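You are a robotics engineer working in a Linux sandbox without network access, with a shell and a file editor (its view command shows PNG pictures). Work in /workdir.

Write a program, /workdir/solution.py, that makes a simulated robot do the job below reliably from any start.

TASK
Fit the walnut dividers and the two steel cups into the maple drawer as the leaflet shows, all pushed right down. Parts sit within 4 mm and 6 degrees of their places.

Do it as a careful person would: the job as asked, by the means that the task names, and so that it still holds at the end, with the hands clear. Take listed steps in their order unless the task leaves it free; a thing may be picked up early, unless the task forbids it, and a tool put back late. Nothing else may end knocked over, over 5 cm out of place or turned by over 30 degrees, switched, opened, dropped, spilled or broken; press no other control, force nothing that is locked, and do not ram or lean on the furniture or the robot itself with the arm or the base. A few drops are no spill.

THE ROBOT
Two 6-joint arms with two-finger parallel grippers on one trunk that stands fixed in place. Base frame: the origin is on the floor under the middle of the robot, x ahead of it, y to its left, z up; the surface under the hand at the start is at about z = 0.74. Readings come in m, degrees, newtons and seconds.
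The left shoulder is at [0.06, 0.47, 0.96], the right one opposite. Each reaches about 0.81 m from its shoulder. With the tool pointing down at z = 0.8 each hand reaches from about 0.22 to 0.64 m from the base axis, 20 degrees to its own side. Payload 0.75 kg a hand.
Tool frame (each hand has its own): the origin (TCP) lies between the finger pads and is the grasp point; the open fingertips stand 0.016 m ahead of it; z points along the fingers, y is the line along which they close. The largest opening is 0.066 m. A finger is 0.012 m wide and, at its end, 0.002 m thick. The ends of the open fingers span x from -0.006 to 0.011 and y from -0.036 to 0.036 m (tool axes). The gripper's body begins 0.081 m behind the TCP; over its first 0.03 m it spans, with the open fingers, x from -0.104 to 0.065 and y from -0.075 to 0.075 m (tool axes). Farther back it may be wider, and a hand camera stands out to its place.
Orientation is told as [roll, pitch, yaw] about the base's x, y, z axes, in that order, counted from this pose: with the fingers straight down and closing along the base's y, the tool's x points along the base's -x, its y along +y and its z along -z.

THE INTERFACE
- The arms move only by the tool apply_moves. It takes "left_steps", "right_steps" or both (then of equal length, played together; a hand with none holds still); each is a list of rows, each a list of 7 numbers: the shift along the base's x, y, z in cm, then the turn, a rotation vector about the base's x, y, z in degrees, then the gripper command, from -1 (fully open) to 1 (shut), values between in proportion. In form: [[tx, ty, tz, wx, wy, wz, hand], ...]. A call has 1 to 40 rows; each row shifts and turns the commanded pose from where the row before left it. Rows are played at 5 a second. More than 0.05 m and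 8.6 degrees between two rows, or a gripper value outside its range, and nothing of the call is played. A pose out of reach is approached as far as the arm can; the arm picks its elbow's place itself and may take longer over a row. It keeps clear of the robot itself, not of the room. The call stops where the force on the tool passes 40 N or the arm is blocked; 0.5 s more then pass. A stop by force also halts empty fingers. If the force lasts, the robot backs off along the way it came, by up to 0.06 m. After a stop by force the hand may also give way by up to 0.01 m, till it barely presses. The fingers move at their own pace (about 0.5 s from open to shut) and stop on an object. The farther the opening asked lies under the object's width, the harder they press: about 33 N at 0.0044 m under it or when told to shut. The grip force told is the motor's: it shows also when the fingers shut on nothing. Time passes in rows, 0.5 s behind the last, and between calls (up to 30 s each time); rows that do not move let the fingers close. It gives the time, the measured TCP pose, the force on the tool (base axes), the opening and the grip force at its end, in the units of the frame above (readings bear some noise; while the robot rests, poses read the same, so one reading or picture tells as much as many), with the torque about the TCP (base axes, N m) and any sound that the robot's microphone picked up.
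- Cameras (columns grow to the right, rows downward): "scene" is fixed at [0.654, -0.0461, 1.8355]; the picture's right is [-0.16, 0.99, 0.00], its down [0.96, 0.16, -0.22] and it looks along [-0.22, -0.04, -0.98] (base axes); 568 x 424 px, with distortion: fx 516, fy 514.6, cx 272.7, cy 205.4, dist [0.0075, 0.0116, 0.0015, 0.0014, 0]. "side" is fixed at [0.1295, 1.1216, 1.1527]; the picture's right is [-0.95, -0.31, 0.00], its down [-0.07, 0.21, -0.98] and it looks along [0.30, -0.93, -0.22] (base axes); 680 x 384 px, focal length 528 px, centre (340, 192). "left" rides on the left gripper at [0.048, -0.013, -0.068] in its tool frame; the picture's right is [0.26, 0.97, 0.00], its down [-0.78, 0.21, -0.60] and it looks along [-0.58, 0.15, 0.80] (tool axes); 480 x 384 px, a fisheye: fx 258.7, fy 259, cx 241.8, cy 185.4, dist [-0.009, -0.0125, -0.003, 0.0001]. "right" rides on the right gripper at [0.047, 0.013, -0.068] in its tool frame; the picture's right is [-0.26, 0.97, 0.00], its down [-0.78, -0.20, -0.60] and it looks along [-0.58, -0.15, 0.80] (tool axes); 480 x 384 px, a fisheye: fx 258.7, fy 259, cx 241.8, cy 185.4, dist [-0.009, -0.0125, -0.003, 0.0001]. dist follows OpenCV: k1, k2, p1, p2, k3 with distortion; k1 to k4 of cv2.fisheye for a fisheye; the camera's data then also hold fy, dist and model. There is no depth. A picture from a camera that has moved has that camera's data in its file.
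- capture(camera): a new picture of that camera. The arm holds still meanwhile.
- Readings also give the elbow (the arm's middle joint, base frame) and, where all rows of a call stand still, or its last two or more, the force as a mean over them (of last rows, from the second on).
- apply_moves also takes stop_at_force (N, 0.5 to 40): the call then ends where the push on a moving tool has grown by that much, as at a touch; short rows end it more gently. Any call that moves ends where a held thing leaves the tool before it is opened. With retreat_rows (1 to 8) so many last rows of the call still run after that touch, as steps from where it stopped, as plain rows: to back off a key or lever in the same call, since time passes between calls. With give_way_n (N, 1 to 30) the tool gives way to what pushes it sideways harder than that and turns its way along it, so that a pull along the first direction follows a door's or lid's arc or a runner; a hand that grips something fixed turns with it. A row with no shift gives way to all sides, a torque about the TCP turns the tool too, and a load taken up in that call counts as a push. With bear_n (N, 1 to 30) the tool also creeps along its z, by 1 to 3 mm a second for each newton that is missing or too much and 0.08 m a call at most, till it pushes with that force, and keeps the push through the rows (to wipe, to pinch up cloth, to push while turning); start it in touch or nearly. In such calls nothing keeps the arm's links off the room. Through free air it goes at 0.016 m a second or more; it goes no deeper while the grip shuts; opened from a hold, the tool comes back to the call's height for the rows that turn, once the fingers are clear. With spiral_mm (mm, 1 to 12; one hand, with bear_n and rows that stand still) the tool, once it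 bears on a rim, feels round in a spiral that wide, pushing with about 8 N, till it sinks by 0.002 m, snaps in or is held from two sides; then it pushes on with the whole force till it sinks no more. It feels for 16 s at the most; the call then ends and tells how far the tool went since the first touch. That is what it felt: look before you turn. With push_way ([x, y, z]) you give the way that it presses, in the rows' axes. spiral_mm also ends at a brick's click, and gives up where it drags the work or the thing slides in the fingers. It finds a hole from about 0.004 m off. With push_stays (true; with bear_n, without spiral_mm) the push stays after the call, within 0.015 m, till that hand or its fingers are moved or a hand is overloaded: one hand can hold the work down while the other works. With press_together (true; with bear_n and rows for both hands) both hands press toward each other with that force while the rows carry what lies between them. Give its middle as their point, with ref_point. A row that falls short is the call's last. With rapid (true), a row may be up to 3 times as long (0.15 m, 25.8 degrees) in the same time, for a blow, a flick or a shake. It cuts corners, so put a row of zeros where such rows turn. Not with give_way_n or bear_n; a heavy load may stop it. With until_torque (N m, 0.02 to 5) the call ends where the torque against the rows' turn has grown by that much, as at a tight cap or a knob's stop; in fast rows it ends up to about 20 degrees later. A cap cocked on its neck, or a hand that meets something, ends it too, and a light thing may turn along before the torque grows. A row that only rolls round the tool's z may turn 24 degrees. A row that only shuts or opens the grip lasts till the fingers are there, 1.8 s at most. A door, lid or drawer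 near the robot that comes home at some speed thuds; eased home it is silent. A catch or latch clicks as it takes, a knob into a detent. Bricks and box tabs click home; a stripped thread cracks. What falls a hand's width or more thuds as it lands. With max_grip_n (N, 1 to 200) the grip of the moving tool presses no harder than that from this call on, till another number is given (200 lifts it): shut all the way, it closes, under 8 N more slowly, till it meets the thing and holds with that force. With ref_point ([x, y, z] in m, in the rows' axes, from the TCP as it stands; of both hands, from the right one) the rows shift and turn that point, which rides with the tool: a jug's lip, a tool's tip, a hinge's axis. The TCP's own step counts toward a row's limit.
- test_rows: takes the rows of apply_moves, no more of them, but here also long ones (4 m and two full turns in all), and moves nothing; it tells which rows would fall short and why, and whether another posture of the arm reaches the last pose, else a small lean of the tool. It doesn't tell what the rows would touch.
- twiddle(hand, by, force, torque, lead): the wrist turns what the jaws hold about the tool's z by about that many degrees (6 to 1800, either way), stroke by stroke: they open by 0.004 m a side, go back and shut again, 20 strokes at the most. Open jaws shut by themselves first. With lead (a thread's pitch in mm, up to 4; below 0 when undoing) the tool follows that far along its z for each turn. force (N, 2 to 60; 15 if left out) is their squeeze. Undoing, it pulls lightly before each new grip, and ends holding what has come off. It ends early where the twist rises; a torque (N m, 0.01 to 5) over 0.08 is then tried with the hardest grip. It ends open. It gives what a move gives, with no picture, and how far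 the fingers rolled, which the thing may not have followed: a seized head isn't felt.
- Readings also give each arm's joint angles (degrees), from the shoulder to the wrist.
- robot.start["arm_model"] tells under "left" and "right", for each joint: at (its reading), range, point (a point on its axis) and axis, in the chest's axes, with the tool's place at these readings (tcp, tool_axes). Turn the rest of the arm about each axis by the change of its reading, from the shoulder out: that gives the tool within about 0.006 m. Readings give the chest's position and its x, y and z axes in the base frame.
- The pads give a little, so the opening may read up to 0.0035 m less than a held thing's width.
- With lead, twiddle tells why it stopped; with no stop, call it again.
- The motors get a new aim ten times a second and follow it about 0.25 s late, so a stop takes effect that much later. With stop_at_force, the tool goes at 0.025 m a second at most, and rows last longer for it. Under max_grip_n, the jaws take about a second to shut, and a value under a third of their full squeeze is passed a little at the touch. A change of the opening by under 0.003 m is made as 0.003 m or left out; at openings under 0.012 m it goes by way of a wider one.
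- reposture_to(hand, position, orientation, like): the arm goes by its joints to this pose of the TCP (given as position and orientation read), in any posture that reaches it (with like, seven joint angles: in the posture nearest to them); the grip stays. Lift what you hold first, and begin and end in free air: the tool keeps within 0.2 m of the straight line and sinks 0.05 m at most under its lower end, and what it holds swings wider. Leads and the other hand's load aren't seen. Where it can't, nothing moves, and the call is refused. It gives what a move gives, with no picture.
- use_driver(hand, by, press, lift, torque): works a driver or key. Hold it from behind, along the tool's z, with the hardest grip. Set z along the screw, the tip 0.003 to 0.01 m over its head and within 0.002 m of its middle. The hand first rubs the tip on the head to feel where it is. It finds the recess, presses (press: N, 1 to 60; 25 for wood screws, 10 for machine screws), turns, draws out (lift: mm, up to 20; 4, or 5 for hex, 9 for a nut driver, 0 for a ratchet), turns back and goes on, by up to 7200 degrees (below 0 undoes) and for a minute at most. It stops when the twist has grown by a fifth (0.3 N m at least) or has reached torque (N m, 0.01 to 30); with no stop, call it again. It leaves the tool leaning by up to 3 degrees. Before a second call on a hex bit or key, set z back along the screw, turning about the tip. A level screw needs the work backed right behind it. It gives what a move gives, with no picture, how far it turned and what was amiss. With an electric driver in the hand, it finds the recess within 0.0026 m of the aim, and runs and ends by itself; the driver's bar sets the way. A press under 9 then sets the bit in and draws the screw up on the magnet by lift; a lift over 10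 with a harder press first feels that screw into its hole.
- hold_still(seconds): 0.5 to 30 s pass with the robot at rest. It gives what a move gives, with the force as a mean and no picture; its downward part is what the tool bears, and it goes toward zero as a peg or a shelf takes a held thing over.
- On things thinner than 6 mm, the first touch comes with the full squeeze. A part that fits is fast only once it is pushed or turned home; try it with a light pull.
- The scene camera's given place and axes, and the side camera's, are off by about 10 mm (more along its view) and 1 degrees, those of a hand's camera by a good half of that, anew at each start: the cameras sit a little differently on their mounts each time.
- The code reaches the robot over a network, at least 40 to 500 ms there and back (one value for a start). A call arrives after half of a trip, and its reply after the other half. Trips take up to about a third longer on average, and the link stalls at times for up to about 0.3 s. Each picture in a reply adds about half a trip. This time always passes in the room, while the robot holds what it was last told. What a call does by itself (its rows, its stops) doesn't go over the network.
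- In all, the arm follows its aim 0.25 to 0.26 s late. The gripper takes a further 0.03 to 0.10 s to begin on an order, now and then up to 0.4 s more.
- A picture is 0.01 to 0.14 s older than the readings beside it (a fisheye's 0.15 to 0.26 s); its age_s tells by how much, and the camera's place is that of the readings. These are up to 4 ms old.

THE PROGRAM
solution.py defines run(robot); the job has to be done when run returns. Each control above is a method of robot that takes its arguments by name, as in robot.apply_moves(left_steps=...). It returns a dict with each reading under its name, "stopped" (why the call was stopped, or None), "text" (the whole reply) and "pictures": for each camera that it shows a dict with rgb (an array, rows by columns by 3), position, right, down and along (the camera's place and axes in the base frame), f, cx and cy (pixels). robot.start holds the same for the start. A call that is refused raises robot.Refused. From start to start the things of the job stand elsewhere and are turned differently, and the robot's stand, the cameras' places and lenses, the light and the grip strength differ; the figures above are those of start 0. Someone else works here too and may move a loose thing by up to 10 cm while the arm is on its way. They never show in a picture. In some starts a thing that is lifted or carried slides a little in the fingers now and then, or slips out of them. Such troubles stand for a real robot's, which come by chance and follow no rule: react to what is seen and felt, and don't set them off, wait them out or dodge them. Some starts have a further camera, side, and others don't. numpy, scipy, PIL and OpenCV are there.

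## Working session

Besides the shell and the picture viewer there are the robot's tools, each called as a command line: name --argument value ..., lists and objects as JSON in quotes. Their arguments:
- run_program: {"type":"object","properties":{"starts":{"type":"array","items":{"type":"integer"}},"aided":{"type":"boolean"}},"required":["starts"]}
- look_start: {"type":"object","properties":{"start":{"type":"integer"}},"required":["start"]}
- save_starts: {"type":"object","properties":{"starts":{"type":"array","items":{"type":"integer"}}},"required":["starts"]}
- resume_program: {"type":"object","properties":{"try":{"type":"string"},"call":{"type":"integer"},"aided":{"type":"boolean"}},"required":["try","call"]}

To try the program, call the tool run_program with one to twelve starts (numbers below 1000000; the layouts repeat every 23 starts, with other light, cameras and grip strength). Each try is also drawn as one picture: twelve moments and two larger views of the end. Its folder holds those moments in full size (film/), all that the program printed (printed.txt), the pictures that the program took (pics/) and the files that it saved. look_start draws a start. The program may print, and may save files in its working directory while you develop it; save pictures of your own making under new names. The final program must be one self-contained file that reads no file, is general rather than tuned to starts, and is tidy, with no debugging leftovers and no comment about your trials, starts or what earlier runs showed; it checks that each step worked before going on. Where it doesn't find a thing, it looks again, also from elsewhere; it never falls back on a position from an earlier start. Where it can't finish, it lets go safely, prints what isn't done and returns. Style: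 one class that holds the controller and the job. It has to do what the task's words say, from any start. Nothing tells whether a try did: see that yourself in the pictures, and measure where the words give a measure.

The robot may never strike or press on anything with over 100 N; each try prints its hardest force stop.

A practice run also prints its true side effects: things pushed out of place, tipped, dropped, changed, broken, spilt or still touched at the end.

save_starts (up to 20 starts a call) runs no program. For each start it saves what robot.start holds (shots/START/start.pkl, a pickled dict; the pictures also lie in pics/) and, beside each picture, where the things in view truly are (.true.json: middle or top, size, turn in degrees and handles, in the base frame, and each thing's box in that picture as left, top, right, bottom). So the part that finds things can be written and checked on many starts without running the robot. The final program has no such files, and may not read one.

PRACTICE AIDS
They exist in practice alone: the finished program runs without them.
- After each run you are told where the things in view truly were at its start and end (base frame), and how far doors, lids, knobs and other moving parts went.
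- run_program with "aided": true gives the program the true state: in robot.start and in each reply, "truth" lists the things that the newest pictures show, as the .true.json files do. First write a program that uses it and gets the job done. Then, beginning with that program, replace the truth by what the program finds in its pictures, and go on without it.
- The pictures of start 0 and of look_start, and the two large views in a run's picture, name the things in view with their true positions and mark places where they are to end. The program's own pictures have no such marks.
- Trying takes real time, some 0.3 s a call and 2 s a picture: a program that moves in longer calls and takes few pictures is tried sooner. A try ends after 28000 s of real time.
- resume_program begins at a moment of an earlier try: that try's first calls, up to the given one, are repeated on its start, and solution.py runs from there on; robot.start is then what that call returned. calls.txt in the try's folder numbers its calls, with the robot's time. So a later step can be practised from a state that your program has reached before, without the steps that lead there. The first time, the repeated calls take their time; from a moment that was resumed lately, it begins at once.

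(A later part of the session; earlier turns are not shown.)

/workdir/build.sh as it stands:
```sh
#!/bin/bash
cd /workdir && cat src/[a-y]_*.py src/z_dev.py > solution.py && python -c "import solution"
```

```bash
cd /workdir; cat src/b_model.py src/c_eyes.py
```

```text
class DrawerFitter:
    """Keeps one estimate of the arms, cameras and things, corrects it by every picture, and does the job."""

    def __init__(self, robot):
        self.robot = robot
        self.shapes = make_shapes()
        self.nodes, self.doubt = [], np.zeros((0, 0))
        self.arms = [self.add_arm(name, side) for name, side in (("left", 1), ("right", -1))]
        self.scene = self.add("camera", None, camera_pose(robot.start["pictures"]["scene"]), 8, 0.8,
                              name="scene", gain=None)
        self.add("table", None, shift(z=TABLE), 0, 0)
        self.drawer, self.parts = None, []
        self.places = [Record(kind=kind, part=None, mouth=(mouth - FLOOR) * MM,
                              local=shift(u * MM, v * MM, (FLOOR + PART_SIZES[kind][2] / 2) * MM) @ turn(z=yaw * DEG))
                       for kind, u, v, yaw, mouth in PLACES]

    # The estimate: a tree of poses with one covariance, six numbers for each node.

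    def add(self, kind, parent, local, shifts, turns, **more):
        first = len(self.doubt)
        node = Record(slot=slice(first, first + 6), kind=kind, shape=self.shapes.get(kind), **more)
        self.nodes.append(node)
        self.doubt = block_diag(self.doubt, np.zeros((6, 6)))
        self.settle(node, parent, local, shifts, turns)
        return node

    def add_arm(self, name, side):
        start = self.robot.start
        model = start["arm_model"][name]
        shoulder, elbow, wrist, tool = *np.array(model["point"])[[1, 3, 5]], np.array(model["tcp"])
        upper, fore, hand = np.linalg.norm([elbow - shoulder, wrist - elbow, tool - wrist], axis=1)
        arm = Record(shoulder=shoulder + start["chest position"], links=np.array([0, upper, fore, 0, hand, 0]))
        reading = self.reading(start, name)
        angles = backward(arm, reading)
        arm = self.add("hand", None, reading, 0, 0, name=name, side=side, **vars(arm), angles=angles, aim=angles,
                       errors=np.zeros(6), bias=np.zeros(6), slack=np.zeros(6), gap=FULL_GAP, grip=-1.0, held=None)
        self.doubt[arm.slot, arm.slot] += np.diag(np.array([1.5, 1.5, 2, 2, 2, 2]) * DEG) ** 2
        picture = start["pictures"][name]
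        mount = inverse(reading) @ camera_pose(picture)
        mount = shift(*self.fingertip_offset(picture, mount, start[name + "_finger_gap"])) @ mount
        arm.camera = self.add("camera", arm, mount, 0.3, 0, name=name, gain=None)
        swing = np.linalg.inv(carry(mount, np.zeros(3)))[:, 3:] * 0.6 * DEG
        self.doubt[arm.camera.slot, arm.camera.slot] += swing @ swing.T
        return arm

    @staticmethod
    def reading(reply, name):
        rotation = Rotation.from_euler("xyz", reply[name + "_orientation"], degrees=True).as_matrix()
        return frame(rotation @ np.diag([-1.0, 1, -1]), reply[name + "_position"])

    def settle(self, node, parent, local, shifts, turns):
        """Starts a node's estimate afresh, with deviations in mm and degrees along its own axes."""
        node.parent, node.local = parent, local
        self.doubt[node.slot], self.doubt[:, node.slot] = 0, 0
        self.unsettle(node, shifts, turns)
        self.refresh()

    def unsettle(self, node, shifts, turns):
        self.doubt[node.slot, node.slot] += np.diag(np.r_[np.ones(3) * shifts * MM, np.ones(3) * turns * DEG] ** 2 + 1e-14)

    def refresh(self):
        for node in self.nodes:
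            if node.kind == "hand":
                node.local, node.levers, node.forearm = forward(node, node.angles + node.errors)
                node.shape = hand_shape(node.gap)
        for node in self.nodes:
            node.pose, parent = node.local, node.parent
            while parent:
                node.pose, parent = parent.local @ node.pose, parent.parent

    def levers(self, node, pivot):
        """How a node moves about pivot with each number of the estimate."""
        matrix = np.zeros((6, len(self.doubt)))
        while node:
            matrix[:, node.slot] = (carry(shift(*node.pose[:3, 3]), pivot) @ node.levers if node.kind == "hand"
                                    else carry(node.pose, pivot))
            node = node.parent
        return matrix

    def nudge(self, step):
        for node in self.nodes:
            if node.kind == "hand":
                node.errors = node.errors + step[node.slot]
            else:
                node.local = node.local @ motion(step[node.slot])
        self.refresh()

    def family(self, node):
        """The visible things that move as one with a node."""
        return [node] * (node.kind not in RESTS) + [part for part in self.parts if part.parent is node]

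    # Seeing: the things' modelled edges are fitted to the edges in a picture.

    def shoot(self, camera, picture=None):
        """Takes a picture and scales its colours so that lit maple has a green of 1."""
        picture = picture or self.robot.capture(camera=camera.name)["pictures"][camera.name]
        image = cv2.GaussianBlur(picture["rgb"].astype(np.float32), (0, 0), 0.7)
        colours = image[::3, ::3].reshape(-1, 3)
        red, yellow = -np.diff(np.log(colours + 3)).T
        maple = (red > 0.06) & (red < 0.32) & (yellow > 0.25) & (yellow < 0.52) & (colours[:, 1] > 70)
        if camera.gain is None or maple.mean() > 0.15:
            camera.gain = np.full(3, 140.0)
            if maple.sum() > 200:
                green = np.percentile(colours[maple, 1], 85)
                maple &= colours[:, 1] > 0.75 * green
                camera.gain = green * np.exp([np.median(red[maple]) - 0.18, 0, 0.38 - np.median(yellow[maple])])
        if camera.parent:
            clear = self.finger_mask(picture, camera.local, camera.parent.gap)
            self.doubt[camera.parent.slot, camera.parent.slot] += np.eye(6) * (0.03 * DEG) ** 2
        else:
            clear = np.pad(np.ones(np.subtract(image.shape[:2], 8), bool), 4)
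        return Record(camera=camera, picture=picture, clear=clear, image=image / camera.gain.astype(np.float32))

    @staticmethod
    def finger_mask(picture, mount, gap):
        """Which pixels of a hand camera are free of its fingers and of the lens's rim."""
        clear = np.zeros(picture["rgb"].shape[:2], np.uint8)
        cv2.circle(clear, (round(picture["cx"]), round(picture["cy"])), round(1.02 * picture["f"]), 1, -1)
        blade = [(6.5, 1.1, 16), (6.5, 0, 16), (-2.4, 0, 14.4), (17, 23, -36), (17, 6, -36), (-26, 6, -45), (-26, 23, -45)]
        knuckle = [(18 + 11 * np.cos(a), y, -50 + 11 * np.sin(a)) for a in np.arange(12) * np.pi / 6 for y in (6, 26)]
        root = [(x, y, z) for x in (-27, 14) for y in (6, 25) for z in (-45, -85)]
        for hull in map(np.array, (blade, knuckle, root)):
            dense = (hull[:, None, None] + (hull - hull[:, None])[:, :, None] * np.linspace(0, 1, 5)[:, None]).reshape(-1, 3)
            for side in (-1, 1):
                pixels = project(picture, apply(inverse(mount), (dense * MM + [0, gap / 2, 0]) * [1, side, 1]))
                cv2.fillConvexPoly(clear, cv2.convexHull(np.round(pixels).astype(np.int32)), 0)
        return cv2.erode(clear, np.ones((9, 9), np.uint8), borderValue=0) > 0

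    def fingertip_offset(self, picture, mount, gap):
        """The shift of a hand camera, in tool axes, that lays the fingers' modelled edges on those in its picture."""
        light = cv2.GaussianBlur(picture["rgb"].astype(np.float32), (0, 0), 0.8).mean(2) + 10
        lines = np.array([[[8.18, 4.81, 11.88], [13.93, 15.75, -15.21]], [[-4.34, 0.69, 9.61], [-15.13, 3.58, -21.25]]])
        ends = np.vstack([(lines * MM + [0, gap / 2, 0]) * [1, side, 1] for side in (1, -1)])
        way = np.repeat(ends[:, 1] - ends[:, 0], 16, 0)
        points = np.repeat(ends[:, 0], 16, 0) + way * np.tile(np.linspace(0, 1, 16), 4)[:, None]
        inside = np.repeat(ends.reshape(2, -1, 3).mean(1), 32, 0)
        offset = np.zeros(3)
        for reach, deviation in ((40, 5 * MM), (8, 1.5 * MM), (4, 0.5 * MM)):
            back = inverse(shift(*offset) @ mount)
            pixels = project(picture, apply(back, points))
            normal = (project(picture, apply(back, points + 0.01 * way)) - pixels)[:, ::-1] * [-1, 1]
            outward = np.sign((normal * (pixels - project(picture, apply(back, inside)))).sum(1))
            normal *= (outward / np.linalg.norm(normal, axis=1))[:, None]
            slope = np.stack([((project(picture, apply(back, points - 1e-5 * e)) - pixels) * normal).sum(1)
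                              for e in np.eye(3)], 1) / 1e-5
            offsets = np.arange(-reach - 4, reach + 4.01, 0.5)
            profile = cv2.remap(light, (pixels[:, None] + offsets[:, None] * normal[:, None]).astype(np.float32), None,
                                cv2.INTER_LINEAR, borderMode=cv2.BORDER_REPLICATE)
            rise = np.gradient(profile, axis=1)
            peak = (rise > np.roll(rise, 1, 1)) & (rise >= np.roll(rise, -1, 1)) & (np.abs(offsets) <= reach)
            strength = peak * ramp(np.log(np.roll(profile, -5, 1) / np.roll(profile, 5, 1)), 0.1, 0.6)
            offset += deviation * self.search(slope * deviation, offsets, strength * ramp(np.roll(profile, 6, 1), 90, 60))
        return offset

    @staticmethod
    def materials(colours):
        """How well colours suit each material; the first entry is for the dark robot."""
        logs = np.log(colours + 0.025)
        light, red, yellow = logs[..., 1], logs[..., 0] - logs[..., 1], logs[..., 1] - logs[..., 2]
        hue = red - 0.6 * yellow
        maple = ramp(yellow, 0.14, 0.27) * ramp(hue, 0.12, 0.03) * ramp(light, -1.9, -1.3)
        walnut = ramp(red, 0.15, 0.26) * ramp(hue, -0.07, 0.02) * ramp(light, -0.2, -0.55)
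        paint = ramp(yellow, 0.36, 0.24) * ramp(light, -1.1, -0.7) * ramp(red, -0.09, -0.03)
        steel = ramp(yellow, 0.42, 0.28) * ramp(red, 0.3, 0.2)
        dark = ramp(light, -0.7, -1.0) * ramp(red + yellow, 0.5, 0.35)
        return np.stack([dark, maple, walnut, paint, steel])

    @staticmethod
    def finish(thing, hit, upward):
        """Material and rough brightness of points on a thing."""
        x, y, z = np.abs(hit.T) / MM
        if thing.kind == "drawer":
            paint = hit[:, 0] / MM < 0.01 - HALF_U - WALL
            beyond = np.maximum(x - HALF_U, y - HALF_V)
            groove = (z < RIM - 0.01) & (beyond > 0.01) & (beyond < WALL / 2)
            shade = np.where(groove, 0.4, np.where(upward, np.where(z > 20, 1.0, 0.8), 0.62))
            return np.where(paint, PAINT, MAPLE), np.where(paint, np.where(upward, 1.4, 0.9), shade)
        if thing.kind == "cup":
            return STEEL, np.where(upward & (z > 30), 1.2, 0.4)
        if thing.kind == "hand":
            return AIR, 0
        groove = (y < 5.9) & (x < 150) & (thing.kind == "long")
        return WALNUT, np.where(upward & (z > 24), 0.38, np.where(groove, 0.15, 0.21))

    def surfaces(self, camera, targets):
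        """For rays from a camera through targets: distance, material, shade and face number of the first hit."""
        nearest = np.full(len(targets), np.inf)
        material, shade, face = np.zeros(len(targets), int), np.zeros(len(targets)), np.zeros(len(targets))
        things = [self.drawer, *self.parts, *[arm for arm in self.arms if arm is not camera.parent]]
        for number, thing in enumerate(filter(None, things)):
            back = inverse(thing.pose)
            start = apply(back, camera.pose[:3, 3])
            way = apply(back, targets) - start
            slope = 1 / np.where(np.abs(way) < 1e-12, 1e-12, way).T[:, :, None]
            low, high = (thing.shape.boxes - start).transpose(1, 2, 0)[:, :, None]
            enter = np.minimum(low * slope, high * slope)
            near = enter.max(0)
            near[(near > np.maximum(low * slope, high * slope).min(0)) | (near < 0)] = np.inf
            box = near.argmin(1)
            rays = np.flatnonzero(near[np.arange(len(box)), box] < nearest)
            nearest[rays] = near[rays, box[rays]]
            axis = enter[:, rays, box[rays]].argmax(0)
            hit = start + way[rays] * nearest[rays, None]
            face[rays] = 10 * number + 3 * axis + 1.5 + hit[np.arange(len(rays)), axis]
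            material[rays], shade[rays] = self.finish(thing, hit, np.abs(thing.pose[2, axis]) > 0.7)
        return nearest, material, shade, face

    def outline(self, shot, bodies, spacing):
        """The edge points of bodies that the camera should see, and what should lie on either side of them."""
        points = np.vstack([apply(body.pose, body.shape.points) for body in bodies])
        ways = np.vstack([body.shape.ways @ body.pose[:3, :3].T for body in bodies])
        labels = np.concatenate([body.shape.labels + 1000 * i for i, body in enumerate(bodies)])
        ranks = np.concatenate([body.shape.ranks for body in bodies])
        back, origin = inverse(shot.camera.pose), shot.camera.pose[:3, 3]
        pixels = project(shot.picture, apply(back, points))
        tangent = project(shot.picture, apply(back, points + 1.5 * MM * ways)) - pixels
        step = np.linalg.norm(tangent, axis=1) + 1e-9
        column, row = np.clip(np.round(pixels), 0, np.array(shot.clear.shape[::-1]) - 1).astype(int).T
        keep = shot.clear[row, column] & (step > 0.25) & (ranks % np.clip(np.round(spacing / step), 1, 50) == 0)
        keep[keep] = self.surfaces(shot.camera, points[keep])[0] > 0.998
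        points, labels, pixels, tangent = points[keep], labels[keep], pixels[keep], tangent[keep] / step[keep, None]
        normal = tangent[:, ::-1] * [-1, 1]
        slope = np.stack([((project(shot.picture, apply(back, points + 1e-5 * e)) - pixels) * normal).sum(1)
                          for e in np.eye(3)], 1) / 1e-5
        probes = points + np.array([-2.6, -0.3, 0.3, 2.6])[:, None, None] * slope / (slope ** 2).sum(1)[:, None]
        _, material, shade, face = (v.reshape(4, -1) for v in self.surfaces(shot.camera, probes.reshape(-1, 3)))
        same = np.abs(np.diff(face, axis=0)) < 1e-5
        real = ((material[0] != material[3]) | (np.abs(shade[0] - shade[3]) > 0.05)) & ~same[1]
        sweep, moves = np.c_[slope, np.cross(points - origin, slope)], np.zeros((len(points), len(self.doubt)))
        for i, body in enumerate(bodies):
            moves[labels // 1000 == i] = sweep[labels // 1000 == i] @ (self.levers(body, origin) - self.levers(shot.camera, origin))
        edges = dict(pixels=pixels, tangent=tangent, normal=normal, labels=labels, alone=same[0] & same[2],
                     moves=moves, material=material[::3].T, shade=shade[::3].T)
        return Record(**{name: values[real] for name, values in edges.items()})

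    def candidates(self, shot, edges, reach):
        """Offsets across each edge point, the strength of fitting picture edges there, and whether the point is hidden."""
        offsets = np.arange(-reach - 3, reach + 3.01, 0.5)
        places = (edges.pixels[:, None, None] + offsets[:, None, None] * edges.normal[:, None, None]
                  + np.arange(-2, 3)[:, None] * edges.tangent[:, None, None]).astype(np.float32)
        places = places.reshape(len(places), -1, 2)
        colours = cv2.remap(shot.image, places, None, cv2.INTER_LINEAR, borderMode=cv2.BORDER_REPLICATE)
        colours = colours.reshape(len(places), len(offsets), 5, 3).mean(2)
        clear = cv2.remap(shot.clear.astype(np.uint8), places[:, 2::5], None, cv2.INTER_NEAREST)
        level = gaussian_filter1d(colours.mean(2), 5, axis=1) + 0.12
        change = np.gradient(colours, 0.5, axis=1)
        bright = change.mean(2)
        tint = np.linalg.norm(change - bright[..., None] * colours / (colours.mean(2, keepdims=True) + 0.02), axis=2)
        sign = np.sign(edges.shade[:, 1] - edges.shade[:, 0])[:, None]
        unknown = np.isin(edges.material, (AIR, STEEL))
        mixed = edges.material[:, :1] != edges.material[:, 1:]
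        response = np.hypot(np.where(unknown.any(1)[:, None], bright, np.maximum(sign * bright, 0)), mixed * tint)
        suits, rows, fitting = self.materials(colours), np.arange(len(places)), 1
        for side, roll in ((0, 5), (1, -5)):
            own, other = edges.material[:, side], edges.material[:, 1 - side]
            suit = np.where((own == AIR)[:, None], 1 - 0.7 * suits[other, rows] * (other != STEEL)[:, None], suits[own, rows])
            fitting = fitting * np.roll(0.1 + 0.9 * suit, roll, 1)
        before, after = np.roll(response, 1, 1), np.roll(response, -1, 1)
        peak = (response > before) & (response >= after) & (np.abs(offsets) <= reach) & (clear > 0)
        peak &= response > 0.6 * np.maximum(np.roll(response, 4, 1), np.roll(response, -4, 1))
        contrast = (response / level / 0.03) ** 2
        exact = offsets + 0.25 * (before - after) / np.minimum(before - 2 * response + after, -1e-9)
        hidden = ((suits[0][:, len(offsets) // 2 + np.array([-5, 5])] > 0.5) & ~unknown).any(1)
        return offsets, peak * contrast / (1 + contrast) * fitting, np.where(peak, exact, 0), hidden

    @staticmethod
    def search(moves, offsets, strength):
        """The step, in standard deviations, that puts the most edge points on picture edges."""
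        _, sizes, basis = np.linalg.svd(moves / np.sqrt(len(moves)), full_matrices=False)
        basis = basis[:np.clip((sizes > 0.4).sum(), 1, 7)]
        moves, size, rows = moves @ basis.T, len(basis), np.arange(len(moves))
        products = (moves[:, :, None] * moves[:, None]).reshape(len(moves), -1)
        tables = {}
        for blur in (5.0, 3.0, 1.8, 1.0):
            mass, pull = (gaussian_filter1d(values, 2 * blur, axis=1, mode="constant") * 5 * blur
                          for values in (strength, strength * offsets))
            tables[blur] = mass, pull / (mass + 1e-9)

        def cells(guesses):
            return np.clip(np.round((guesses @ moves.T - offsets[0]) * 2), 0, len(offsets) - 1).astype(int)

        def best(guesses, blur, count):
            scores = np.minimum(tables[blur][0][rows, cells(guesses)], 1).sum(1) - 1.5 * (guesses ** 2).sum(1)
            return guesses[np.argsort(-scores)[:count]]

        def improve(guesses, blurs):
            for blur in blurs:
                index = cells(guesses)
                mass, pull = (table[rows, index] for table in tables[blur])
                weight = mass / (mass + 0.25) / (3 * blur) ** 2
                normal = (weight @ products).reshape(-1, size, size) + np.eye(size)
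                guesses = np.linalg.solve(normal, ((weight * pull) @ moves)[..., None])[..., 0]
            return guesses

        random = np.random.default_rng(0)
        soft = np.linalg.cholesky(np.linalg.inv(moves.T @ moves / len(moves) / 16 + np.eye(size)))
        guesses = np.vstack([np.zeros(size), best(random.normal(size=(1500, size)), 3.0, 120)])
        guesses = np.vstack([improve(guesses[:40], (5.0, 5.0)), guesses])
        for _ in range(3):
            leaders = best(improve(guesses, (3.0, 3.0, 1.8, 1.8, 1.8, 1.0, 1.0)), 1.0, 12)
            guesses = np.vstack([leaders, np.repeat(leaders, 9, 0) + random.normal(size=(108, size)) @ soft.T])
        return leaders[0] @ basis

    def fit(self, shot, bodies, least=0.55):
        """Corrects the estimate by the edges of bodies in a picture, if enough of them are there.

        Gives the share of their edges that was found for each body, or None where the fit is refused."""
        root, total = np.linalg.cholesky(self.doubt + 1e-14 * np.eye(len(self.doubt))), np.zeros(len(self.doubt))
        saved = [(node, dict(vars(node))) for node in self.nodes]
        unit, hit = np.eye(len(total)), None
        for stage in ("wide", "near", 2.5, 1.5, 1.5):
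            edges = self.outline(shot, bodies, 7 if isinstance(stage, str) else 4.5)
            if len(edges.pixels) < 10:
                hit = None
                break
            moves = edges.moves @ root
            if isinstance(stage, str):
                scope = unit if stage == "wide" else np.linalg.cholesky(np.linalg.inv(unit + moves.T @ moves / len(moves) / 25))
                reach = int(np.clip(2.5 * np.percentile(np.linalg.norm(moves @ scope, axis=1), 80) + 2, 4, 45))
                step = scope @ self.search(moves @ scope, *self.candidates(shot, edges, reach)[:2])
            else:
                _, strength, exact, hidden = self.candidates(shot, edges, 3)
                choice = (strength * np.exp(-0.5 * (exact / stage) ** 2)).argmax(1)
                found, offset = (values[np.arange(len(choice)), choice] for values in (strength, exact))
                _, edge, crowd = np.unique(edges.labels, return_inverse=True, return_counts=True)
                trust = found ** 2 * np.where(edges.alone, 1, 0.15) / (1 + crowd[edge] / 12) / 0.45 ** 2
                step = np.zeros(len(total))
                for _ in range(4):
                    miss = offset - moves @ step
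                    weighted = moves.T * trust / (1 + (miss / (0.45 * stage)) ** 2) ** 2
                    step = np.linalg.solve(weighted @ moves + unit, weighted @ offset - total)
                hit = (found > 0.25) & (np.abs(miss) < 1.0)
            self.nudge(root @ step)
            total += step
        self.note(shot, bodies, locals())
        if hit is None or hit.sum() < max(least * (hit | ~hidden).sum(), 10):
            for node, state in saved:
                vars(node).update(state)
            return None
        self.doubt = root @ np.linalg.solve(weighted @ moves + unit, root.T)
        counts = [np.bincount(edges.labels[chosen] // 1000, minlength=len(bodies)) for chosen in (hit, hit | ~hidden)]
        return np.where(counts[1] >= 10, counts[0] / np.maximum(counts[1], 1), np.nan)

    def note(self, shot, bodies, state):
        pass
```

```bash
cd /workdir; cat src/d_move.py src/e_plan.py
```

```text
    # Moving: paths are joint angles, and each joint's command leads by its friction.

    def send(self, arm, rows, **options):
        """Plays rows and takes in the readings; raises if the arm was stopped or lost what it held."""
        for first in range(0, len(rows), 40):
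            reply = self.robot.apply_moves(**{arm.name + "_steps": [[*map(float, row), arm.grip] for row in rows[first:first + 40]]}, **options)
            for each in self.arms:
                angles = backward(each, self.reading(reply, each.name))
                travel = np.abs(angles - each.angles) @ [1, 1, 1, 0.3, 0.5, 0.15]
                self.doubt[each.slot, each.slot] += np.eye(6) * (0.006 * travel) ** 2
                each.angles, each.gap, each.force = angles, reply[each.name + "_finger_gap"], np.array(reply[each.name + "_wrist_force"])
            self.refresh()
            if reply["stopped"]:
                arm.aim, arm.slack = arm.angles + arm.bias, np.zeros(6)
                raise RuntimeError(f"the {arm.name} arm was stopped: {reply['stopped']}")

    def play(self, arm, path, pressing=False):
        rows, start, anchor = [], arm.angles, arm.angles
        slack = np.clip(arm.slack, -FRICTION, FRICTION)
        for angles in path - arm.errors:
            moved = np.abs(angles - anchor) > 0.06 * DEG
            slack, anchor = np.where(moved, np.sign(angles - anchor) * FRICTION, slack), np.where(moved, angles, anchor)
            aim = angles + arm.bias + slack
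            twist = twist_between(forward(arm, arm.aim)[0], forward(arm, aim)[0]) / np.repeat([0.01, DEG], 3)
            pieces = int(max(np.linalg.norm(twist[:3]) / 4.8, np.linalg.norm(twist[3:]) / 8.4)) + 1
            rows += [twist / pieces] * pieces
            arm.aim = aim
        self.send(arm, rows + [np.zeros(6)])
        lag = arm.aim - arm.angles
        if not pressing:
            far = np.abs(arm.angles - start) > 1.5 * FRICTION
            arm.bias = lag - np.where(far, slack, np.clip(lag - arm.bias, -FRICTION, FRICTION))
        arm.slack = lag - arm.bias

    def open_to(self, arm, gap):
        arm.grip = float(np.clip(1 - 2 * gap / FULL_GAP, -1, 1))
        self.send(arm, [np.zeros(6)] * 2)

    def slide(self, arm, goal, step=20 * MM, pressing=False):
        """Takes the tool to goal along a straight line."""
        twist = twist_between(arm.pose, goal)
        count = int(max(np.linalg.norm(twist[:3]) / step, np.linalg.norm(twist[3:]) / (5 * DEG))) + 1
        path = backward(arm, np.array([motion(twist * (i + 1) / count, arm.pose[:3, 3]) @ arm.pose for i in range(count)]))
        if ((path < JOINT_RANGE[0] - 7 * DEG) | (path > JOINT_RANGE[1] + 5 * DEG)).any():
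            raise RuntimeError(f"the {arm.name} arm does not reach")
        self.play(arm, path, pressing)

    def clearance(self, shape, poses, ignore=()):
        """The gap, up to 6 cm, between shape at each of poses and the things that are not in a hand."""
        gaps = np.full(len(poses), 60 * MM)
        for thing in self.nodes:
            if thing.shape and thing.kind != "hand" and thing not in ignore and thing.parent not in self.arms:
                hulls = [Record(boxes=np.array([[s.boxes[:, 0].min(0), s.boxes[:, 1].max(0)]])) for s in (shape, thing.shape)]
                near = distance(hulls[0], poses, hulls[1], thing.pose) < gaps
                if near.any():
                    gaps[near] = np.minimum(gaps[near], distance(shape, poses[near], thing.shape, thing.pose))
        return gaps

    def other(self, arm):
        return self.arms[arm is self.arms[0]]

    def room(self, arm, path):
        """The gap that the hand, its load and the forearm leave to everything else at each posture of path."""
        tools, _, forearms = map(np.array, zip(*[forward(arm, angles) for angles in path]))
        other, forearm = self.other(arm), bulk([(-35, 35, -40, 40, -40, 300)])
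        own = [(arm.shape, tools), (forearm, forearms)]
        beside = [(other.shape, other.pose), (forearm, other.forearm)]
        if arm.held:
            own.append((arm.held.shape, tools @ arm.held.local))
        if other.held:
            beside.append((other.held.shape, other.held.pose))
        return np.min([self.clearance(*piece) for piece in own] + [distance(*a, *b) for a, b in product(own, beside)], 0)

    def travel(self, arm, goal):
        """Takes the tool to goal by the first of some joint paths that keeps clear of everything."""
        start, end = arm.angles + arm.errors, backward(arm, goal)
        needed = min(25 * MM, 0.75 * self.room(arm, [start, end]).min())
        up, back = np.array([0, -12, 0, 0, 12, 0]) * DEG, np.array([0, -28, 35, 0, -7, 0]) * DEG
        random = np.random.default_rng(0)
        routes = [[], *[[start + a, end + b] for a, b in product((0 * up, up, back, up + back), repeat=2)]]
        routes += [[(start + end) / 2 + back + random.normal(size=6) * [0.2, 0.2, 0.3, 0.4, 0.3, 1.0]] for _ in range(80)]
        paths = []
        for route in routes:
            stops, path = [start, *[np.clip(stop, *JOINT_RANGE) for stop in route], end], []
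            for a, b in zip(stops, stops[1:]):
                path += list(np.linspace(a, b, int(np.linalg.norm((b - a) * [2.2, 2.2, 1.8, 1, 1.2, 1]) / (6.5 * DEG)) + 2)[1:])
            paths.append(np.array(path))
        for path in sorted(paths, key=len):
            if self.room(arm, path).min() >= needed:
                return self.play(arm, path)
        raise RuntimeError(f"the {arm.name} arm finds no free way")

    def park(self, arm):
        goal = shift(*arm.shoulder) @ shift(0.17, 0.1 * arm.side, 0.12) @ turn(y=np.pi)
        if np.linalg.norm(goal[:3, 3] - arm.pose[:3, 3]) > 50 * MM:
            self.travel(arm, goal)

    # Planning: which hand takes a part where, and whether it has to be handed over.

    def grips(self, kind):
        """Tool poses in a part's axes that pinch solid wood or steel near its top, and their costs."""
        length, width, height = np.array(PART_SIZES[kind]) * MM
        spacing = 10 * MM if length > 0.1 else 5 * MM
        steps = int((length / 2 - 10 * MM) / spacing + 1e-6)
        options = np.array(list(product(range(0, 360, 90 if kind == "cup" else 180), np.arange(-60, 61, 7.5),
                                        np.arange(-steps, steps + 1) * spacing)))
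        depth = (3 if kind == "cup" else 10) * MM
        poses = np.array([turn(z=yaw * DEG) @ shift(along, 0, height / 2 - depth) @ turn(y=np.pi + lean * DEG)
                          for yaw, lean, along in options])
        pads = np.array([(x, width / 2 / MM - 0.5, z, 1 / MM) for x, z in ((-7, 6), (0, 6), (7, 6), (0, 15))]) * MM
        points, boxes = (poses @ pads.T).transpose(0, 2, 1)[:, :, None, :3], self.shapes[kind].boxes
        sound = ((points >= boxes[:, 0]) & (points <= boxes[:, 1])).all(3).any(2).all(1)
        sound &= distance(hand_shape(width, fingers=False), poses, self.shapes[kind], np.eye(4)) > 6 * MM
        costs = (options[:, 1] / 35) ** 2 + (WEIGHTS[kind] * options[:, 2] / 0.03) ** 2 + (options[:, 2] / length) ** 2
        return poses[sound], costs[sound]

    def grip_costs(self, arm, part, tools, gap, rise):
        """What it costs an arm to stand at each of the tool poses and above it; infinite where it cannot."""
        costs = np.maximum(strain(arm, tools), strain(arm, shift(z=rise) @ tools))
        free = np.isfinite(costs)
        room = self.clearance(hand_shape(gap), tools[free], [part])
        costs[free] += np.where(room > 2 * MM, ramp(room, 9 * MM, 2 * MM), np.inf)
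        return costs

    @staticmethod
    def gaps(kind):
        """The openings to approach a part with and to let it go with."""
        width = PART_SIZES[kind][1] * MM
        return min(width + 28 * MM, FULL_GAP), width + 7 * MM

    def place_options(self, arm, part, place, grips):
        """For each grip: the cost of fitting the part with it, the part's pose in the drawer and its height on release."""
        costs, choices = np.full(len(grips), np.inf), [None] * len(grips)
        turns = {"cross": (0,), "cup": (0, 90, 180, 270)}.get(part.kind, (0, 180))
        for yaw, lift in product(turns, np.array([0, 6, 12, 18]) * MM):
            local, better = place.local @ turn(z=yaw * DEG), np.flatnonzero(costs > 120 * lift)
            tools = shift(z=lift) @ self.drawer.pose @ local @ grips[better]
            found = self.grip_costs(arm, part, tools, self.gaps(part.kind)[1], place.mouth + 45 * MM - lift) + 120 * lift
            for index in better[found < costs[better]]:
                choices[index] = Record(local=local, lift=lift)
            costs[better] = np.minimum(costs[better], found)
        return costs, choices

    def meeting(self, part, giver, first, taker, second):
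        """The best pose over the table at which two hands can hold a part by these grips, or None."""
        middle, downward = (first[:3, 3] + second[:3, 3]) / 2, first[:3, 2] + second[:3, 2]
        level = frame(Rotation.align_vectors([[0, 0, -1]], [downward])[0].as_matrix()) @ shift(*-middle)
        poses = np.array([shift(x, y, TABLE + z) @ turn(y=-tip * DEG) @ turn(z=yaw * DEG) @ level for x, y, z, tip, yaw in
                          product((0.36, 0.42), (-0.06, 0, 0.06), (0.17, 0.22), (0, 25), range(0, 360, 20))])
        costs = 10 * (poses[:, 2, 3] - TABLE) + sum(
            np.maximum(strain(arm, poses @ grip), strain(arm, poses @ grip @ shift(z=-60 * MM)))
            for arm, grip in ((giver, first), (taker, second)))
        for index in np.argsort(costs)[:min(40, np.isfinite(costs).sum())]:
            pose = poses[index:index + 1]
            pieces = [(part.shape, pose), (hand_shape(FULL_GAP), pose @ first), (hand_shape(FULL_GAP), pose @ second)]
            if min(self.clearance(*piece, [part])[0] for piece in pieces) > 35 * MM:
                return pose[0]
        return None

    def plan(self, parts, places):
        """The cheapest way to bring one of parts to one of places, or None."""
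        grips, base = self.grips(parts[0].kind)
        wide, narrow = self.gaps(parts[0].kind)
        picks = [(part, arm, base + self.grip_costs(arm, part, part.pose @ grips, wide, 60 * MM))
                 for part, arm in product(parts, self.arms)]
        puts = [(place, arm, *self.place_options(arm, parts[0], place, grips)) for place, arm in product(places, self.arms)]
        best = Record(cost=np.inf)
        for (part, giver, pick), (place, taker, put, choices) in sorted(product(picks, puts), key=lambda pair: pair[0][1] is not pair[1][1]):
            if giver is taker:
                index = np.argmin(pick + put)
                if pick[index] + put[index] < best.cost:
                    best = Record(cost=pick[index] + put[index], part=part, place=place, giver=giver, taker=giver,
                                  first=grips[index], **vars(choices[index]))
                continue
            for index in np.argsort(pick):
                totals = 2.5 + 0.5 * pick[index] + base + put
                hopeful = np.flatnonzero(totals < best.cost)
                if not len(hopeful):
                    break
                apart = distance(hand_shape(wide), grips[hopeful], hand_shape(narrow), grips[index])
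                totals = totals[hopeful] + np.where(apart > 4 * MM, ramp(apart, 12 * MM, 4 * MM), np.inf)
                if totals.min() < best.cost:
                    second = hopeful[totals.argmin()]
                    meeting = self.meeting(part, giver, grips[index], taker, grips[second])
                    if meeting is not None:
                        best = Record(cost=totals.min(), part=part, place=place, giver=giver, taker=taker, first=grips[index],
                                      second=grips[second], meeting=meeting, **vars(choices[second]))
        return best if np.isfinite(best.cost) else None
```

```bash
cd /workdir; cat src/f_job.py src/z_dev.py
```

```text
    # The job.

    def look(self, camera):
        """Takes a picture and fits the drawer and the held part to it."""
        shot = self.shoot(camera)
        self.unsettle(self.drawer, (0.1, 0.1, 0), (0, 0, 0.03))
        seen = self.fit(shot, self.family(self.drawer)) is not None
        for arm in self.arms:
            if arm.held:
                self.unsettle(arm.held, (0.7, 0.1, 0.7), (0.1, 1.5, 0.1))
                seen &= self.fit(shot, [arm.held]) is not None
        return seen

    def take(self, arm, part, grip, away):
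        """Comes at a part from the direction away, closes on it by the given grip and checks the hold."""
        self.open_to(arm, self.gaps(part.kind)[0])
        self.travel(arm, shift(*away * 65 * MM) @ part.pose @ grip)
        for height in (30 * MM, 0, 0):
            group = part.parent if part.parent and part.parent.kind in RESTS else part
            if self.fit(self.shoot(arm.camera), self.family(group)) is None:
                raise RuntimeError(f"the {part.kind} is not where it was")
            goal = shift(*away * height) @ part.pose @ grip
            if np.linalg.norm(twist_between(arm.pose, goal)[:3]) > 1.5 * MM:
                self.slide(arm, goal)
        self.open_to(arm, 0)
        if abs(arm.gap - PART_SIZES[part.kind][1] * MM + 1.5 * MM) > 3 * MM:
            raise RuntimeError(f"the {arm.name} hand missed the {part.kind}")
        held = inverse(grip) @ inverse(arm.pose @ inverse(grip)) @ part.pose
        error = twist_between(inverse(grip), inverse(arm.pose) @ part.pose) * [1, 0, 1, 0, 1, 0]
        local = motion(error, inverse(grip)[:3, 3]) @ inverse(grip)
        sideways = np.abs(grip[:3, 1])
        self.settle(part, arm, local, 1.2 - 0.9 * sideways, 0.4 + 1.1 * sideways)
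        arm.held = part

    def hand_over(self, plan):
        giver, taker, part = plan.giver, plan.taker, plan.part
        self.travel(giver, plan.meeting @ inverse(part.local))
        self.take(taker, part, plan.second, -(part.pose @ plan.second)[:3, 2])
        giver.held = None
        self.open_to(giver, self.gaps(part.kind)[1] + 6 * MM)
        self.slide(giver, giver.pose @ shift(z=-70 * MM))
        self.park(giver)

    def offsets(self, part, local):
        """Where the part's two lower ends are from their seats: along, across and up."""
        length, _, height = np.array(PART_SIZES[part.kind]) * MM
        ends = np.array([[-length / 2, 0, -height / 2], [length / 2, 0, -height / 2]])
        return apply(inverse(self.drawer.pose @ local) @ part.pose, ends) - ends

    def wiggle(self, arm, part, plan, height, size):
        """Presses the part lightly on what stops it, and circles until it may drop in."""
        length, _, tall = np.array(PART_SIZES[part.kind]) * MM
        foot = self.drawer.pose @ plan.local @ shift(z=height - tall / 2)
        time = np.arange(1, 25)
        size = size * np.minimum(1, np.minimum(time, 24 - time) / 4)
        poses = [foot @ shift(s * np.sin(t * 0.9), s * np.cos(t * 1.3)) @ turn(z=s / max(length, 0.12) * np.sin(t * 0.55))
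                 @ shift(z=tall / 2) @ inverse(part.local) for s, t in zip(size, time)]
        self.play(arm, backward(arm, np.array(poses)), pressing=True)

    def insert(self, plan):
        arm, part, place = plan.taker, plan.part, plan.place

        def tool(height):
            return self.drawer.pose @ plan.local @ shift(z=height) @ inverse(part.local)

        self.travel(arm, tool(place.mouth + 45 * MM))
        self.look(arm.camera)
        self.slide(arm, tool(place.mouth + 12 * MM))
        for _ in range(3):
            for _ in range(3):
                self.look(arm.camera)
                self.report(plan, "hover")
                offsets = self.offsets(part, plan.local)
                if np.abs(offsets[:, :2]).max() < 0.8 * MM and offsets[:, 2].min() < place.mouth + 8 * MM:
                    break
                self.slide(arm, tool(place.mouth + 5 * MM))
            stalls = 0
            while stalls < 4:
                before = self.offsets(part, plan.local)[:, 2]
                if before.max() < plan.lift + 1.5 * MM:
                    break
                height = max(before.mean() - 12 * MM, plan.lift - 6 * MM)
                if stalls:
                    self.wiggle(arm, part, plan, before.mean() - 6 * MM, (1 + 0.7 * stalls) * MM)
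                else:
                    self.slide(arm, tool(height), 5 * MM, pressing=True)
                self.report(plan, "blind")
                self.look(arm.camera)
                self.report(plan, f"sink {stalls}")
                stalls = 0 if before.max() - self.offsets(part, plan.local)[:, 2].max() > 4.5 * MM else stalls + 1
            else:
                self.slide(arm, tool(place.mouth + 8 * MM))
                continue
            self.open_to(arm, self.gaps(part.kind)[1])
            arm.held, place.part = None, part
            self.settle(part, self.drawer, plan.local, (0.6, 0.4, 0.5), (0.5, 0.1, 0.2))
            self.slide(arm, shift(z=75 * MM) @ arm.pose)
            self.look(arm.camera)
            self.report(plan, "seated")
            return
        raise RuntimeError(f"the {part.kind} does not go in")

    def report(self, plan, words):
        pass

    def fit_next(self, kind):
        plan = self.plan([part for part in self.parts if part.kind == kind and part.parent is not self.drawer],
                         [place for place in self.places if place.kind == kind and not place.part])
        self.report(plan, "plan")
        self.park(self.other(plan.giver))
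        self.take(plan.giver, plan.part, plan.first, np.array([0, 0, 1.0]))
        self.slide(plan.giver, shift(z=70 * MM) @ plan.giver.pose)
        if plan.taker is not plan.giver:
            self.hand_over(plan)
        self.insert(plan)

    def run(self):
        self.survey()
        for place in self.places:
            self.fit_next(place.kind)
        for arm in self.arms:
            self.park(arm)


import pickle, time, traceback
np.set_printoptions(precision=1, suppress=True, linewidth=220)
KIND = {'maple drawer': 'drawer', 'long divider': 'long', 'notched cross divider': 'cross', 'medium divider': 'medium', 'short divider': 'short', 'square steel cup': 'cup',
        'long divider rest': 'long rest', 'short divider rest': 'short rest', 'drawer leaflet': 'leaflet'}
class Spy:
    def __init__(s, robot): s.robot, s.start, s.calls, s.truth, s.time, s.pics = robot, robot.start, 0, robot.start.get('truth'), 0, 0
    def __getattr__(s, name):
        def call(**k):
            r = getattr(s.robot, name)(**k); s.calls += 1; s.time = r.get('time', s.time); s.pics += name == 'capture'
            if r.get('truth'): s.truth = r['truth']
            if r.get('stopped'): print('   STOPPED', s.calls, r['stopped'])
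            if 'sound' in r.get('text', ''): print('   SOUND', s.calls, [l for l in r['text'].split('\n') if 'sound' in l])
            return r
        return call
class Dev(DrawerFitter):
    def __init__(s, robot):
        s.snaps, s.moves = [], []
        super().__init__(Spy(robot))
    def truth_survey(s):
        th = s.robot.truth; th = th['things'] if isinstance(th, dict) else th
        P = {}
        for t in th: P.setdefault(KIND.get(t['name']), []).append(shift(*t['centre'][:2], TABLE) @ turn(z=t['yaw'] * DEG))
        s.drawer = s.add('drawer', None, P['drawer'][0] @ shift(.018), (3, 3, .3), (.1, .1, 1))
        s.add('leaflet', None, P['leaflet'][0] @ turn(z=np.pi / 2) if 'leaflet' in P else shift(s.drawer.pose[0, 3] + .26, 0, TABLE), 0, 0)
        for kind, (_, slots) in RESTS.items():
            pose = P[kind][0] @ turn(z=np.pi / 2) if kind in P else P['long'][0] @ shift(y=-.0797)
            rest = s.add(kind, None, pose, (3, 3, .3), (.1, .1, 1))
            s.parts += [s.add(k, rest, shift(x * MM, y * MM, 31 * MM), (1, .4, .2), (.5, .1, .2)) for k, x, y in slots]
        s.parts += [s.add('cup', None, p @ shift(z=36 * MM), (3, 3, .3), (.1, .1, 2)) for p in P['cup']]
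        for arm in s.arms:
            shot = s.shoot(arm.camera, s.robot.start['pictures'][arm.name])
            for g in [s.drawer] + [n for n in s.nodes if n.kind in RESTS]: s.fit(shot, s.family(g))
    def fit(s, shot, bodies, *a, **k):
        s.snaps.append(pickle.dumps(dict(nodes=[{**vars(n), 'shape': None, 'parent': n.parent and n.parent.slot.start // 6, 'held': None, 'camera': None} for n in s.nodes], doubt=s.doubt.astype('f4'),
                       pic=s.robot.pics, cam=shot.camera.slot.start // 6, bodies=[b.slot.start // 6 for b in bodies], call=s.robot.calls)))
        before = inverse(shot.camera.pose) @ bodies[0].pose; before = shot.camera.pose @ before; cam = shot.camera.pose
        r = super().fit(shot, bodies, *a, **k)
        tw = twist_between(before, cam @ inverse(shot.camera.pose) @ bodies[0].pose) / np.repeat([MM, DEG], 3)
        if VERBOSE or r is None: print('    fit#%d %s %s' % (len(s.snaps) - 1, shot.camera.name, bodies[0].kind), s.last_note, 'REFUSED' if r is None else tw)
        return r
    def note(s, shot, bodies, st):
        s.last_note = 'none' if st['hit'] is None else '%d/%d' % (st['hit'].sum(), (st['hit'] | ~st['hidden']).sum()); s.state = st
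    def play(s, arm, path, pressing=False):
        a0, b0, s0 = arm.angles, arm.bias, arm.slack
        super().play(arm, path, pressing)
        s.moves.append(dict(arm=arm.name, start=a0, path=path - arm.errors, end=arm.angles, bias=b0, slack=s0, aim=arm.aim, pressing=pressing, force=arm.force, call=s.robot.calls, held=arm.held and arm.held.kind))
    def report(s, plan, words):
        head = '[%d %.0fs]' % (s.robot.calls, s.robot.time)
        if words == 'plan':
            d = lambda g: 's=%.0f lean=%.0f cam=%+d' % (g[0, 3] / MM + g[1, 3] / MM, np.degrees(np.arcsin(g[0, 2] + g[1, 2])), np.sign(g[0, 0] + g[1, 0]))
            print(head, 'PLAN', plan and (plan.part.kind, 'cost %.1f' % plan.cost, plan.giver.name, d(plan.first), plan.taker.name if plan.taker is not plan.giver else '', d(plan.second) if plan.taker is not plan.giver else '', 'lift', plan.lift / MM, plan.local[:2, 3] / MM))
            return
        o = s.offsets(plan.part, plan.local) / MM; arm = plan.taker
        tilt = twist_between(inverse(getattr(plan, 'second', plan.first)), plan.part.local) / np.repeat([MM, DEG], 3) if arm.held else ''
        print(head, '%-7s' % words, o[0], o[1], 'F', arm.force, 'inhand', tilt)
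VERBOSE = True
def run(robot):
    job = Dev(robot); t0 = time.time()
    if robot.start.get('truth'): job.survey = job.truth_survey
    try: job.run()
    except Exception: traceback.print_exc(file=__import__('sys').stdout)
    print('real', round(time.time() - t0), 'cpu', round(time.process_time()), 'pics', job.robot.pics)
    pickle.dump((job.snaps, job.moves), open('snaps.pkl', 'wb'))
```

```bash
cd /workdir; ./build.sh
```

```text
(no output)
```

run_program --starts '[8]' --aided true

```text
start 8: the program ran to its end; ended at 210 s after 120 calls; force stops 0; side effects: insert rail1 is still touched; picture: runs/008_start8/film.png
truly, at the start (base frame, m): maple drawer middle [0.459, 0.001, 0.79], turned -88.0 degrees; long divider middle [0.424, -0.248, 0.771], turned -6.0 degrees; notched cross divider middle [0.412, -0.353, 0.771], turned -6.0 degrees; medium divider middle [0.441, 0.241, 0.771], turned 8.0 degrees; short divider middle [0.317, 0.225, 0.771], turned 8.0 degrees; square steel cup middle [0.563, 0.313, 0.776], turned -48.0 degrees; long divider middle [0.418, -0.3, 0.771], turned -6.0 degrees; notched cross divider middle [0.406, -0.406, 0.771], turned -6.0 degrees; medium divider middle [0.434, 0.296, 0.771], turned 8.0 degrees; short divider middle [0.31, 0.279, 0.771], turned 8.0 degrees; square steel cup middle [0.474, 0.381, 0.776], turned 67.0 degrees; short divider rest middle [0.383, 0.261, 0.749], turned -82.0 degrees; long divider rest middle [0.415, -0.327, 0.749], turned -96.0 degrees; drawer leaflet middle [0.714, -0.02, 0.873], turned -90.0 degrees
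truly, at the end (base frame, m): maple drawer middle [0.457, -0.002, 0.79], turned -89.0 degrees; long divider middle [0.409, -0.019, 0.774], turned -89.0 degrees; notched cross divider middle [0.411, -0.355, 0.771], turned -6.0 degrees; medium divider middle [0.441, 0.241, 0.771], turned 8.0 degrees; short divider middle [0.317, 0.225, 0.771], turned 8.0 degrees; square steel cup middle [0.563, 0.313, 0.776], turned -48.0 degrees; long divider middle [0.477, -0.017, 0.832], turned -89.0 degrees; notched cross divider middle [0.406, -0.408, 0.771], turned -6.0 degrees; medium divider middle [0.434, 0.296, 0.771], turned 8.0 degrees; short divider middle [0.31, 0.279, 0.771], turned 8.0 degrees; square steel cup middle [0.474, 0.381, 0.776], turned 67.0 degrees; drawer leaflet middle [0.714, -0.02, 0.873], turned -90.0 degrees; short divider rest middle [0.383, 0.261, 0.749], turned -82.0 degrees; long divider rest middle [0.414, -0.329, 0.749], turned -96.0 degrees
 inhand [ 1.4  0.   2.9  0.8 16.7  0.9]
    fit#97 right drawer 389/419 [-0.4  0.1 -0.  -0.   0.   0. ]
    fit#98 right long 143/225 [ 0.  -0.1 -0.2 -0.2 -0.1  0.1]
[110 186s] hover   [ 0.5  0.1 69.8] [ 0.5  1.1 71.2] F [-2.4 -2.4 -1.1] inhand [ 1.3  0.   3.1  0.7 16.5  0.8]
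    fit#99 right drawer 386/416 [-0.1  0.   0.1  0.  -0.   0. ]
    fit#100 right long 139/223 [-0.  -0.1 -0.4 -0.2 -0.2  0.1]
[112 188s] hover   [-0.2 -0.6 63.2] [-0.2 -0.3 64.4] F [ 6.9  6.4 -0.9] inhand [ 1.1 -0.   3.5  0.5 16.3  0.7]
[113 190s] blind   [-1.5  1.6 61.9] [-1.5  3.2 59.7] F [2.8 4.  3.1] inhand [ 1.1 -0.   3.5  0.5 16.3  0.7]
    fit#101 right drawer 368/406 [ 0.3 -0.1 -0.2  0.  -0.  -0. ]
    fit#102 right long 159/219 [-0.  -0.1 -0.3 -0.2 -0.1  0.2]
[114 190s] sink 0  [-1.5  0.8 61.2] [-1.5  3.5 60.1] F [2.8 4.  3.1] inhand [ 1.  -0.1  3.8  0.5 16.1  0.5]
[115 196s] blind   [-2.   1.4 62. ] [-2.   1.7 58.9] F [2.6 3.1 6.9] inhand [ 1.  -0.1  3.8  0.5 16.1  0.5]
    fit#103 right drawer 375/408 [ 0.   0.1  0.   0.  -0.  -0. ]
    fit#104 right long 145/221 [-0.  -0.   0.2  0.  -0.1  0.3]
[116 196s] sink 1  [-1.9  0.7 62.2] [-1.9  2.5 59.1] F [2.6 3.1 6.9] inhand [ 1.  -0.1  3.6  0.5 16.1  0.2]
[117 203s] blind   [-1.2  1.7 62.4] [-1.3  3.  60.3] F [1.3 1.1 0.7] inhand [ 1.  -0.1  3.6  0.5 16.1  0.2]
    fit#105 right drawer 380/412 [-0.  -0.1 -0.1 -0.   0.   0. ]
    fit#106 right long 131/217 [-0.1 -0.1 -0.7 -0.5  0.   0.4]
[118 203s] sink 2  [-1.   0.6 60.4] [-1.  4. 61.] F [1.3 1.1 0.7] inhand [ 0.8 -0.1  4.3  0.6 15.6 -0.2]
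[119 210s] blind   [-0.4 -0.6 56.9] [-0.5  0.3 56. ] F [-2.4 -2.6 -1.7] inhand [ 0.8 -0.1  4.3  0.6 15.6 -0.2]
    fit#107 right drawer 354/410 [-0.2 -0.2  0.1 -0.   0.  -0. ]
    fit#108 right long 126/215 [-0.   0.3 -0.1  2.1 -0.2 -0. ]
[120 210s] sink 3  [-1.7 -0.3 62.4] [-1.9  0.6 50.1] F [-2.4 -2.6 -1.7] inhand [ 1.  -0.2  4.4  0.3 17.7 -0.3]
Traceback (most recent call last):
  File "solution.py", line 949, in run
    try: job.run()
         ~~~~~~~^^
  File "solution.py", line 885, in run
    self.fit_next(place.kind)
    ~~~~~~~~~~~~~^^^^^^^^^^^^
  File "solution.py", line 880, in fit_next
    self.insert(plan)
    ~~~~~~~~~~~^^^^^^
  File "solution.py", line 857, in insert
    self.slide(arm, tool(place.mouth + 8 * MM))
    ~~~~~~~~~~^^^^^^^^^^^^^^^^^^^^^^^^^^^^^^^^^
  File "solution.py", line 621, in slide
    raise RuntimeError(f"the {arm.name} arm does not reach")
RuntimeError: the right arm does not reach
real 286 cpu 22 pics 55
```

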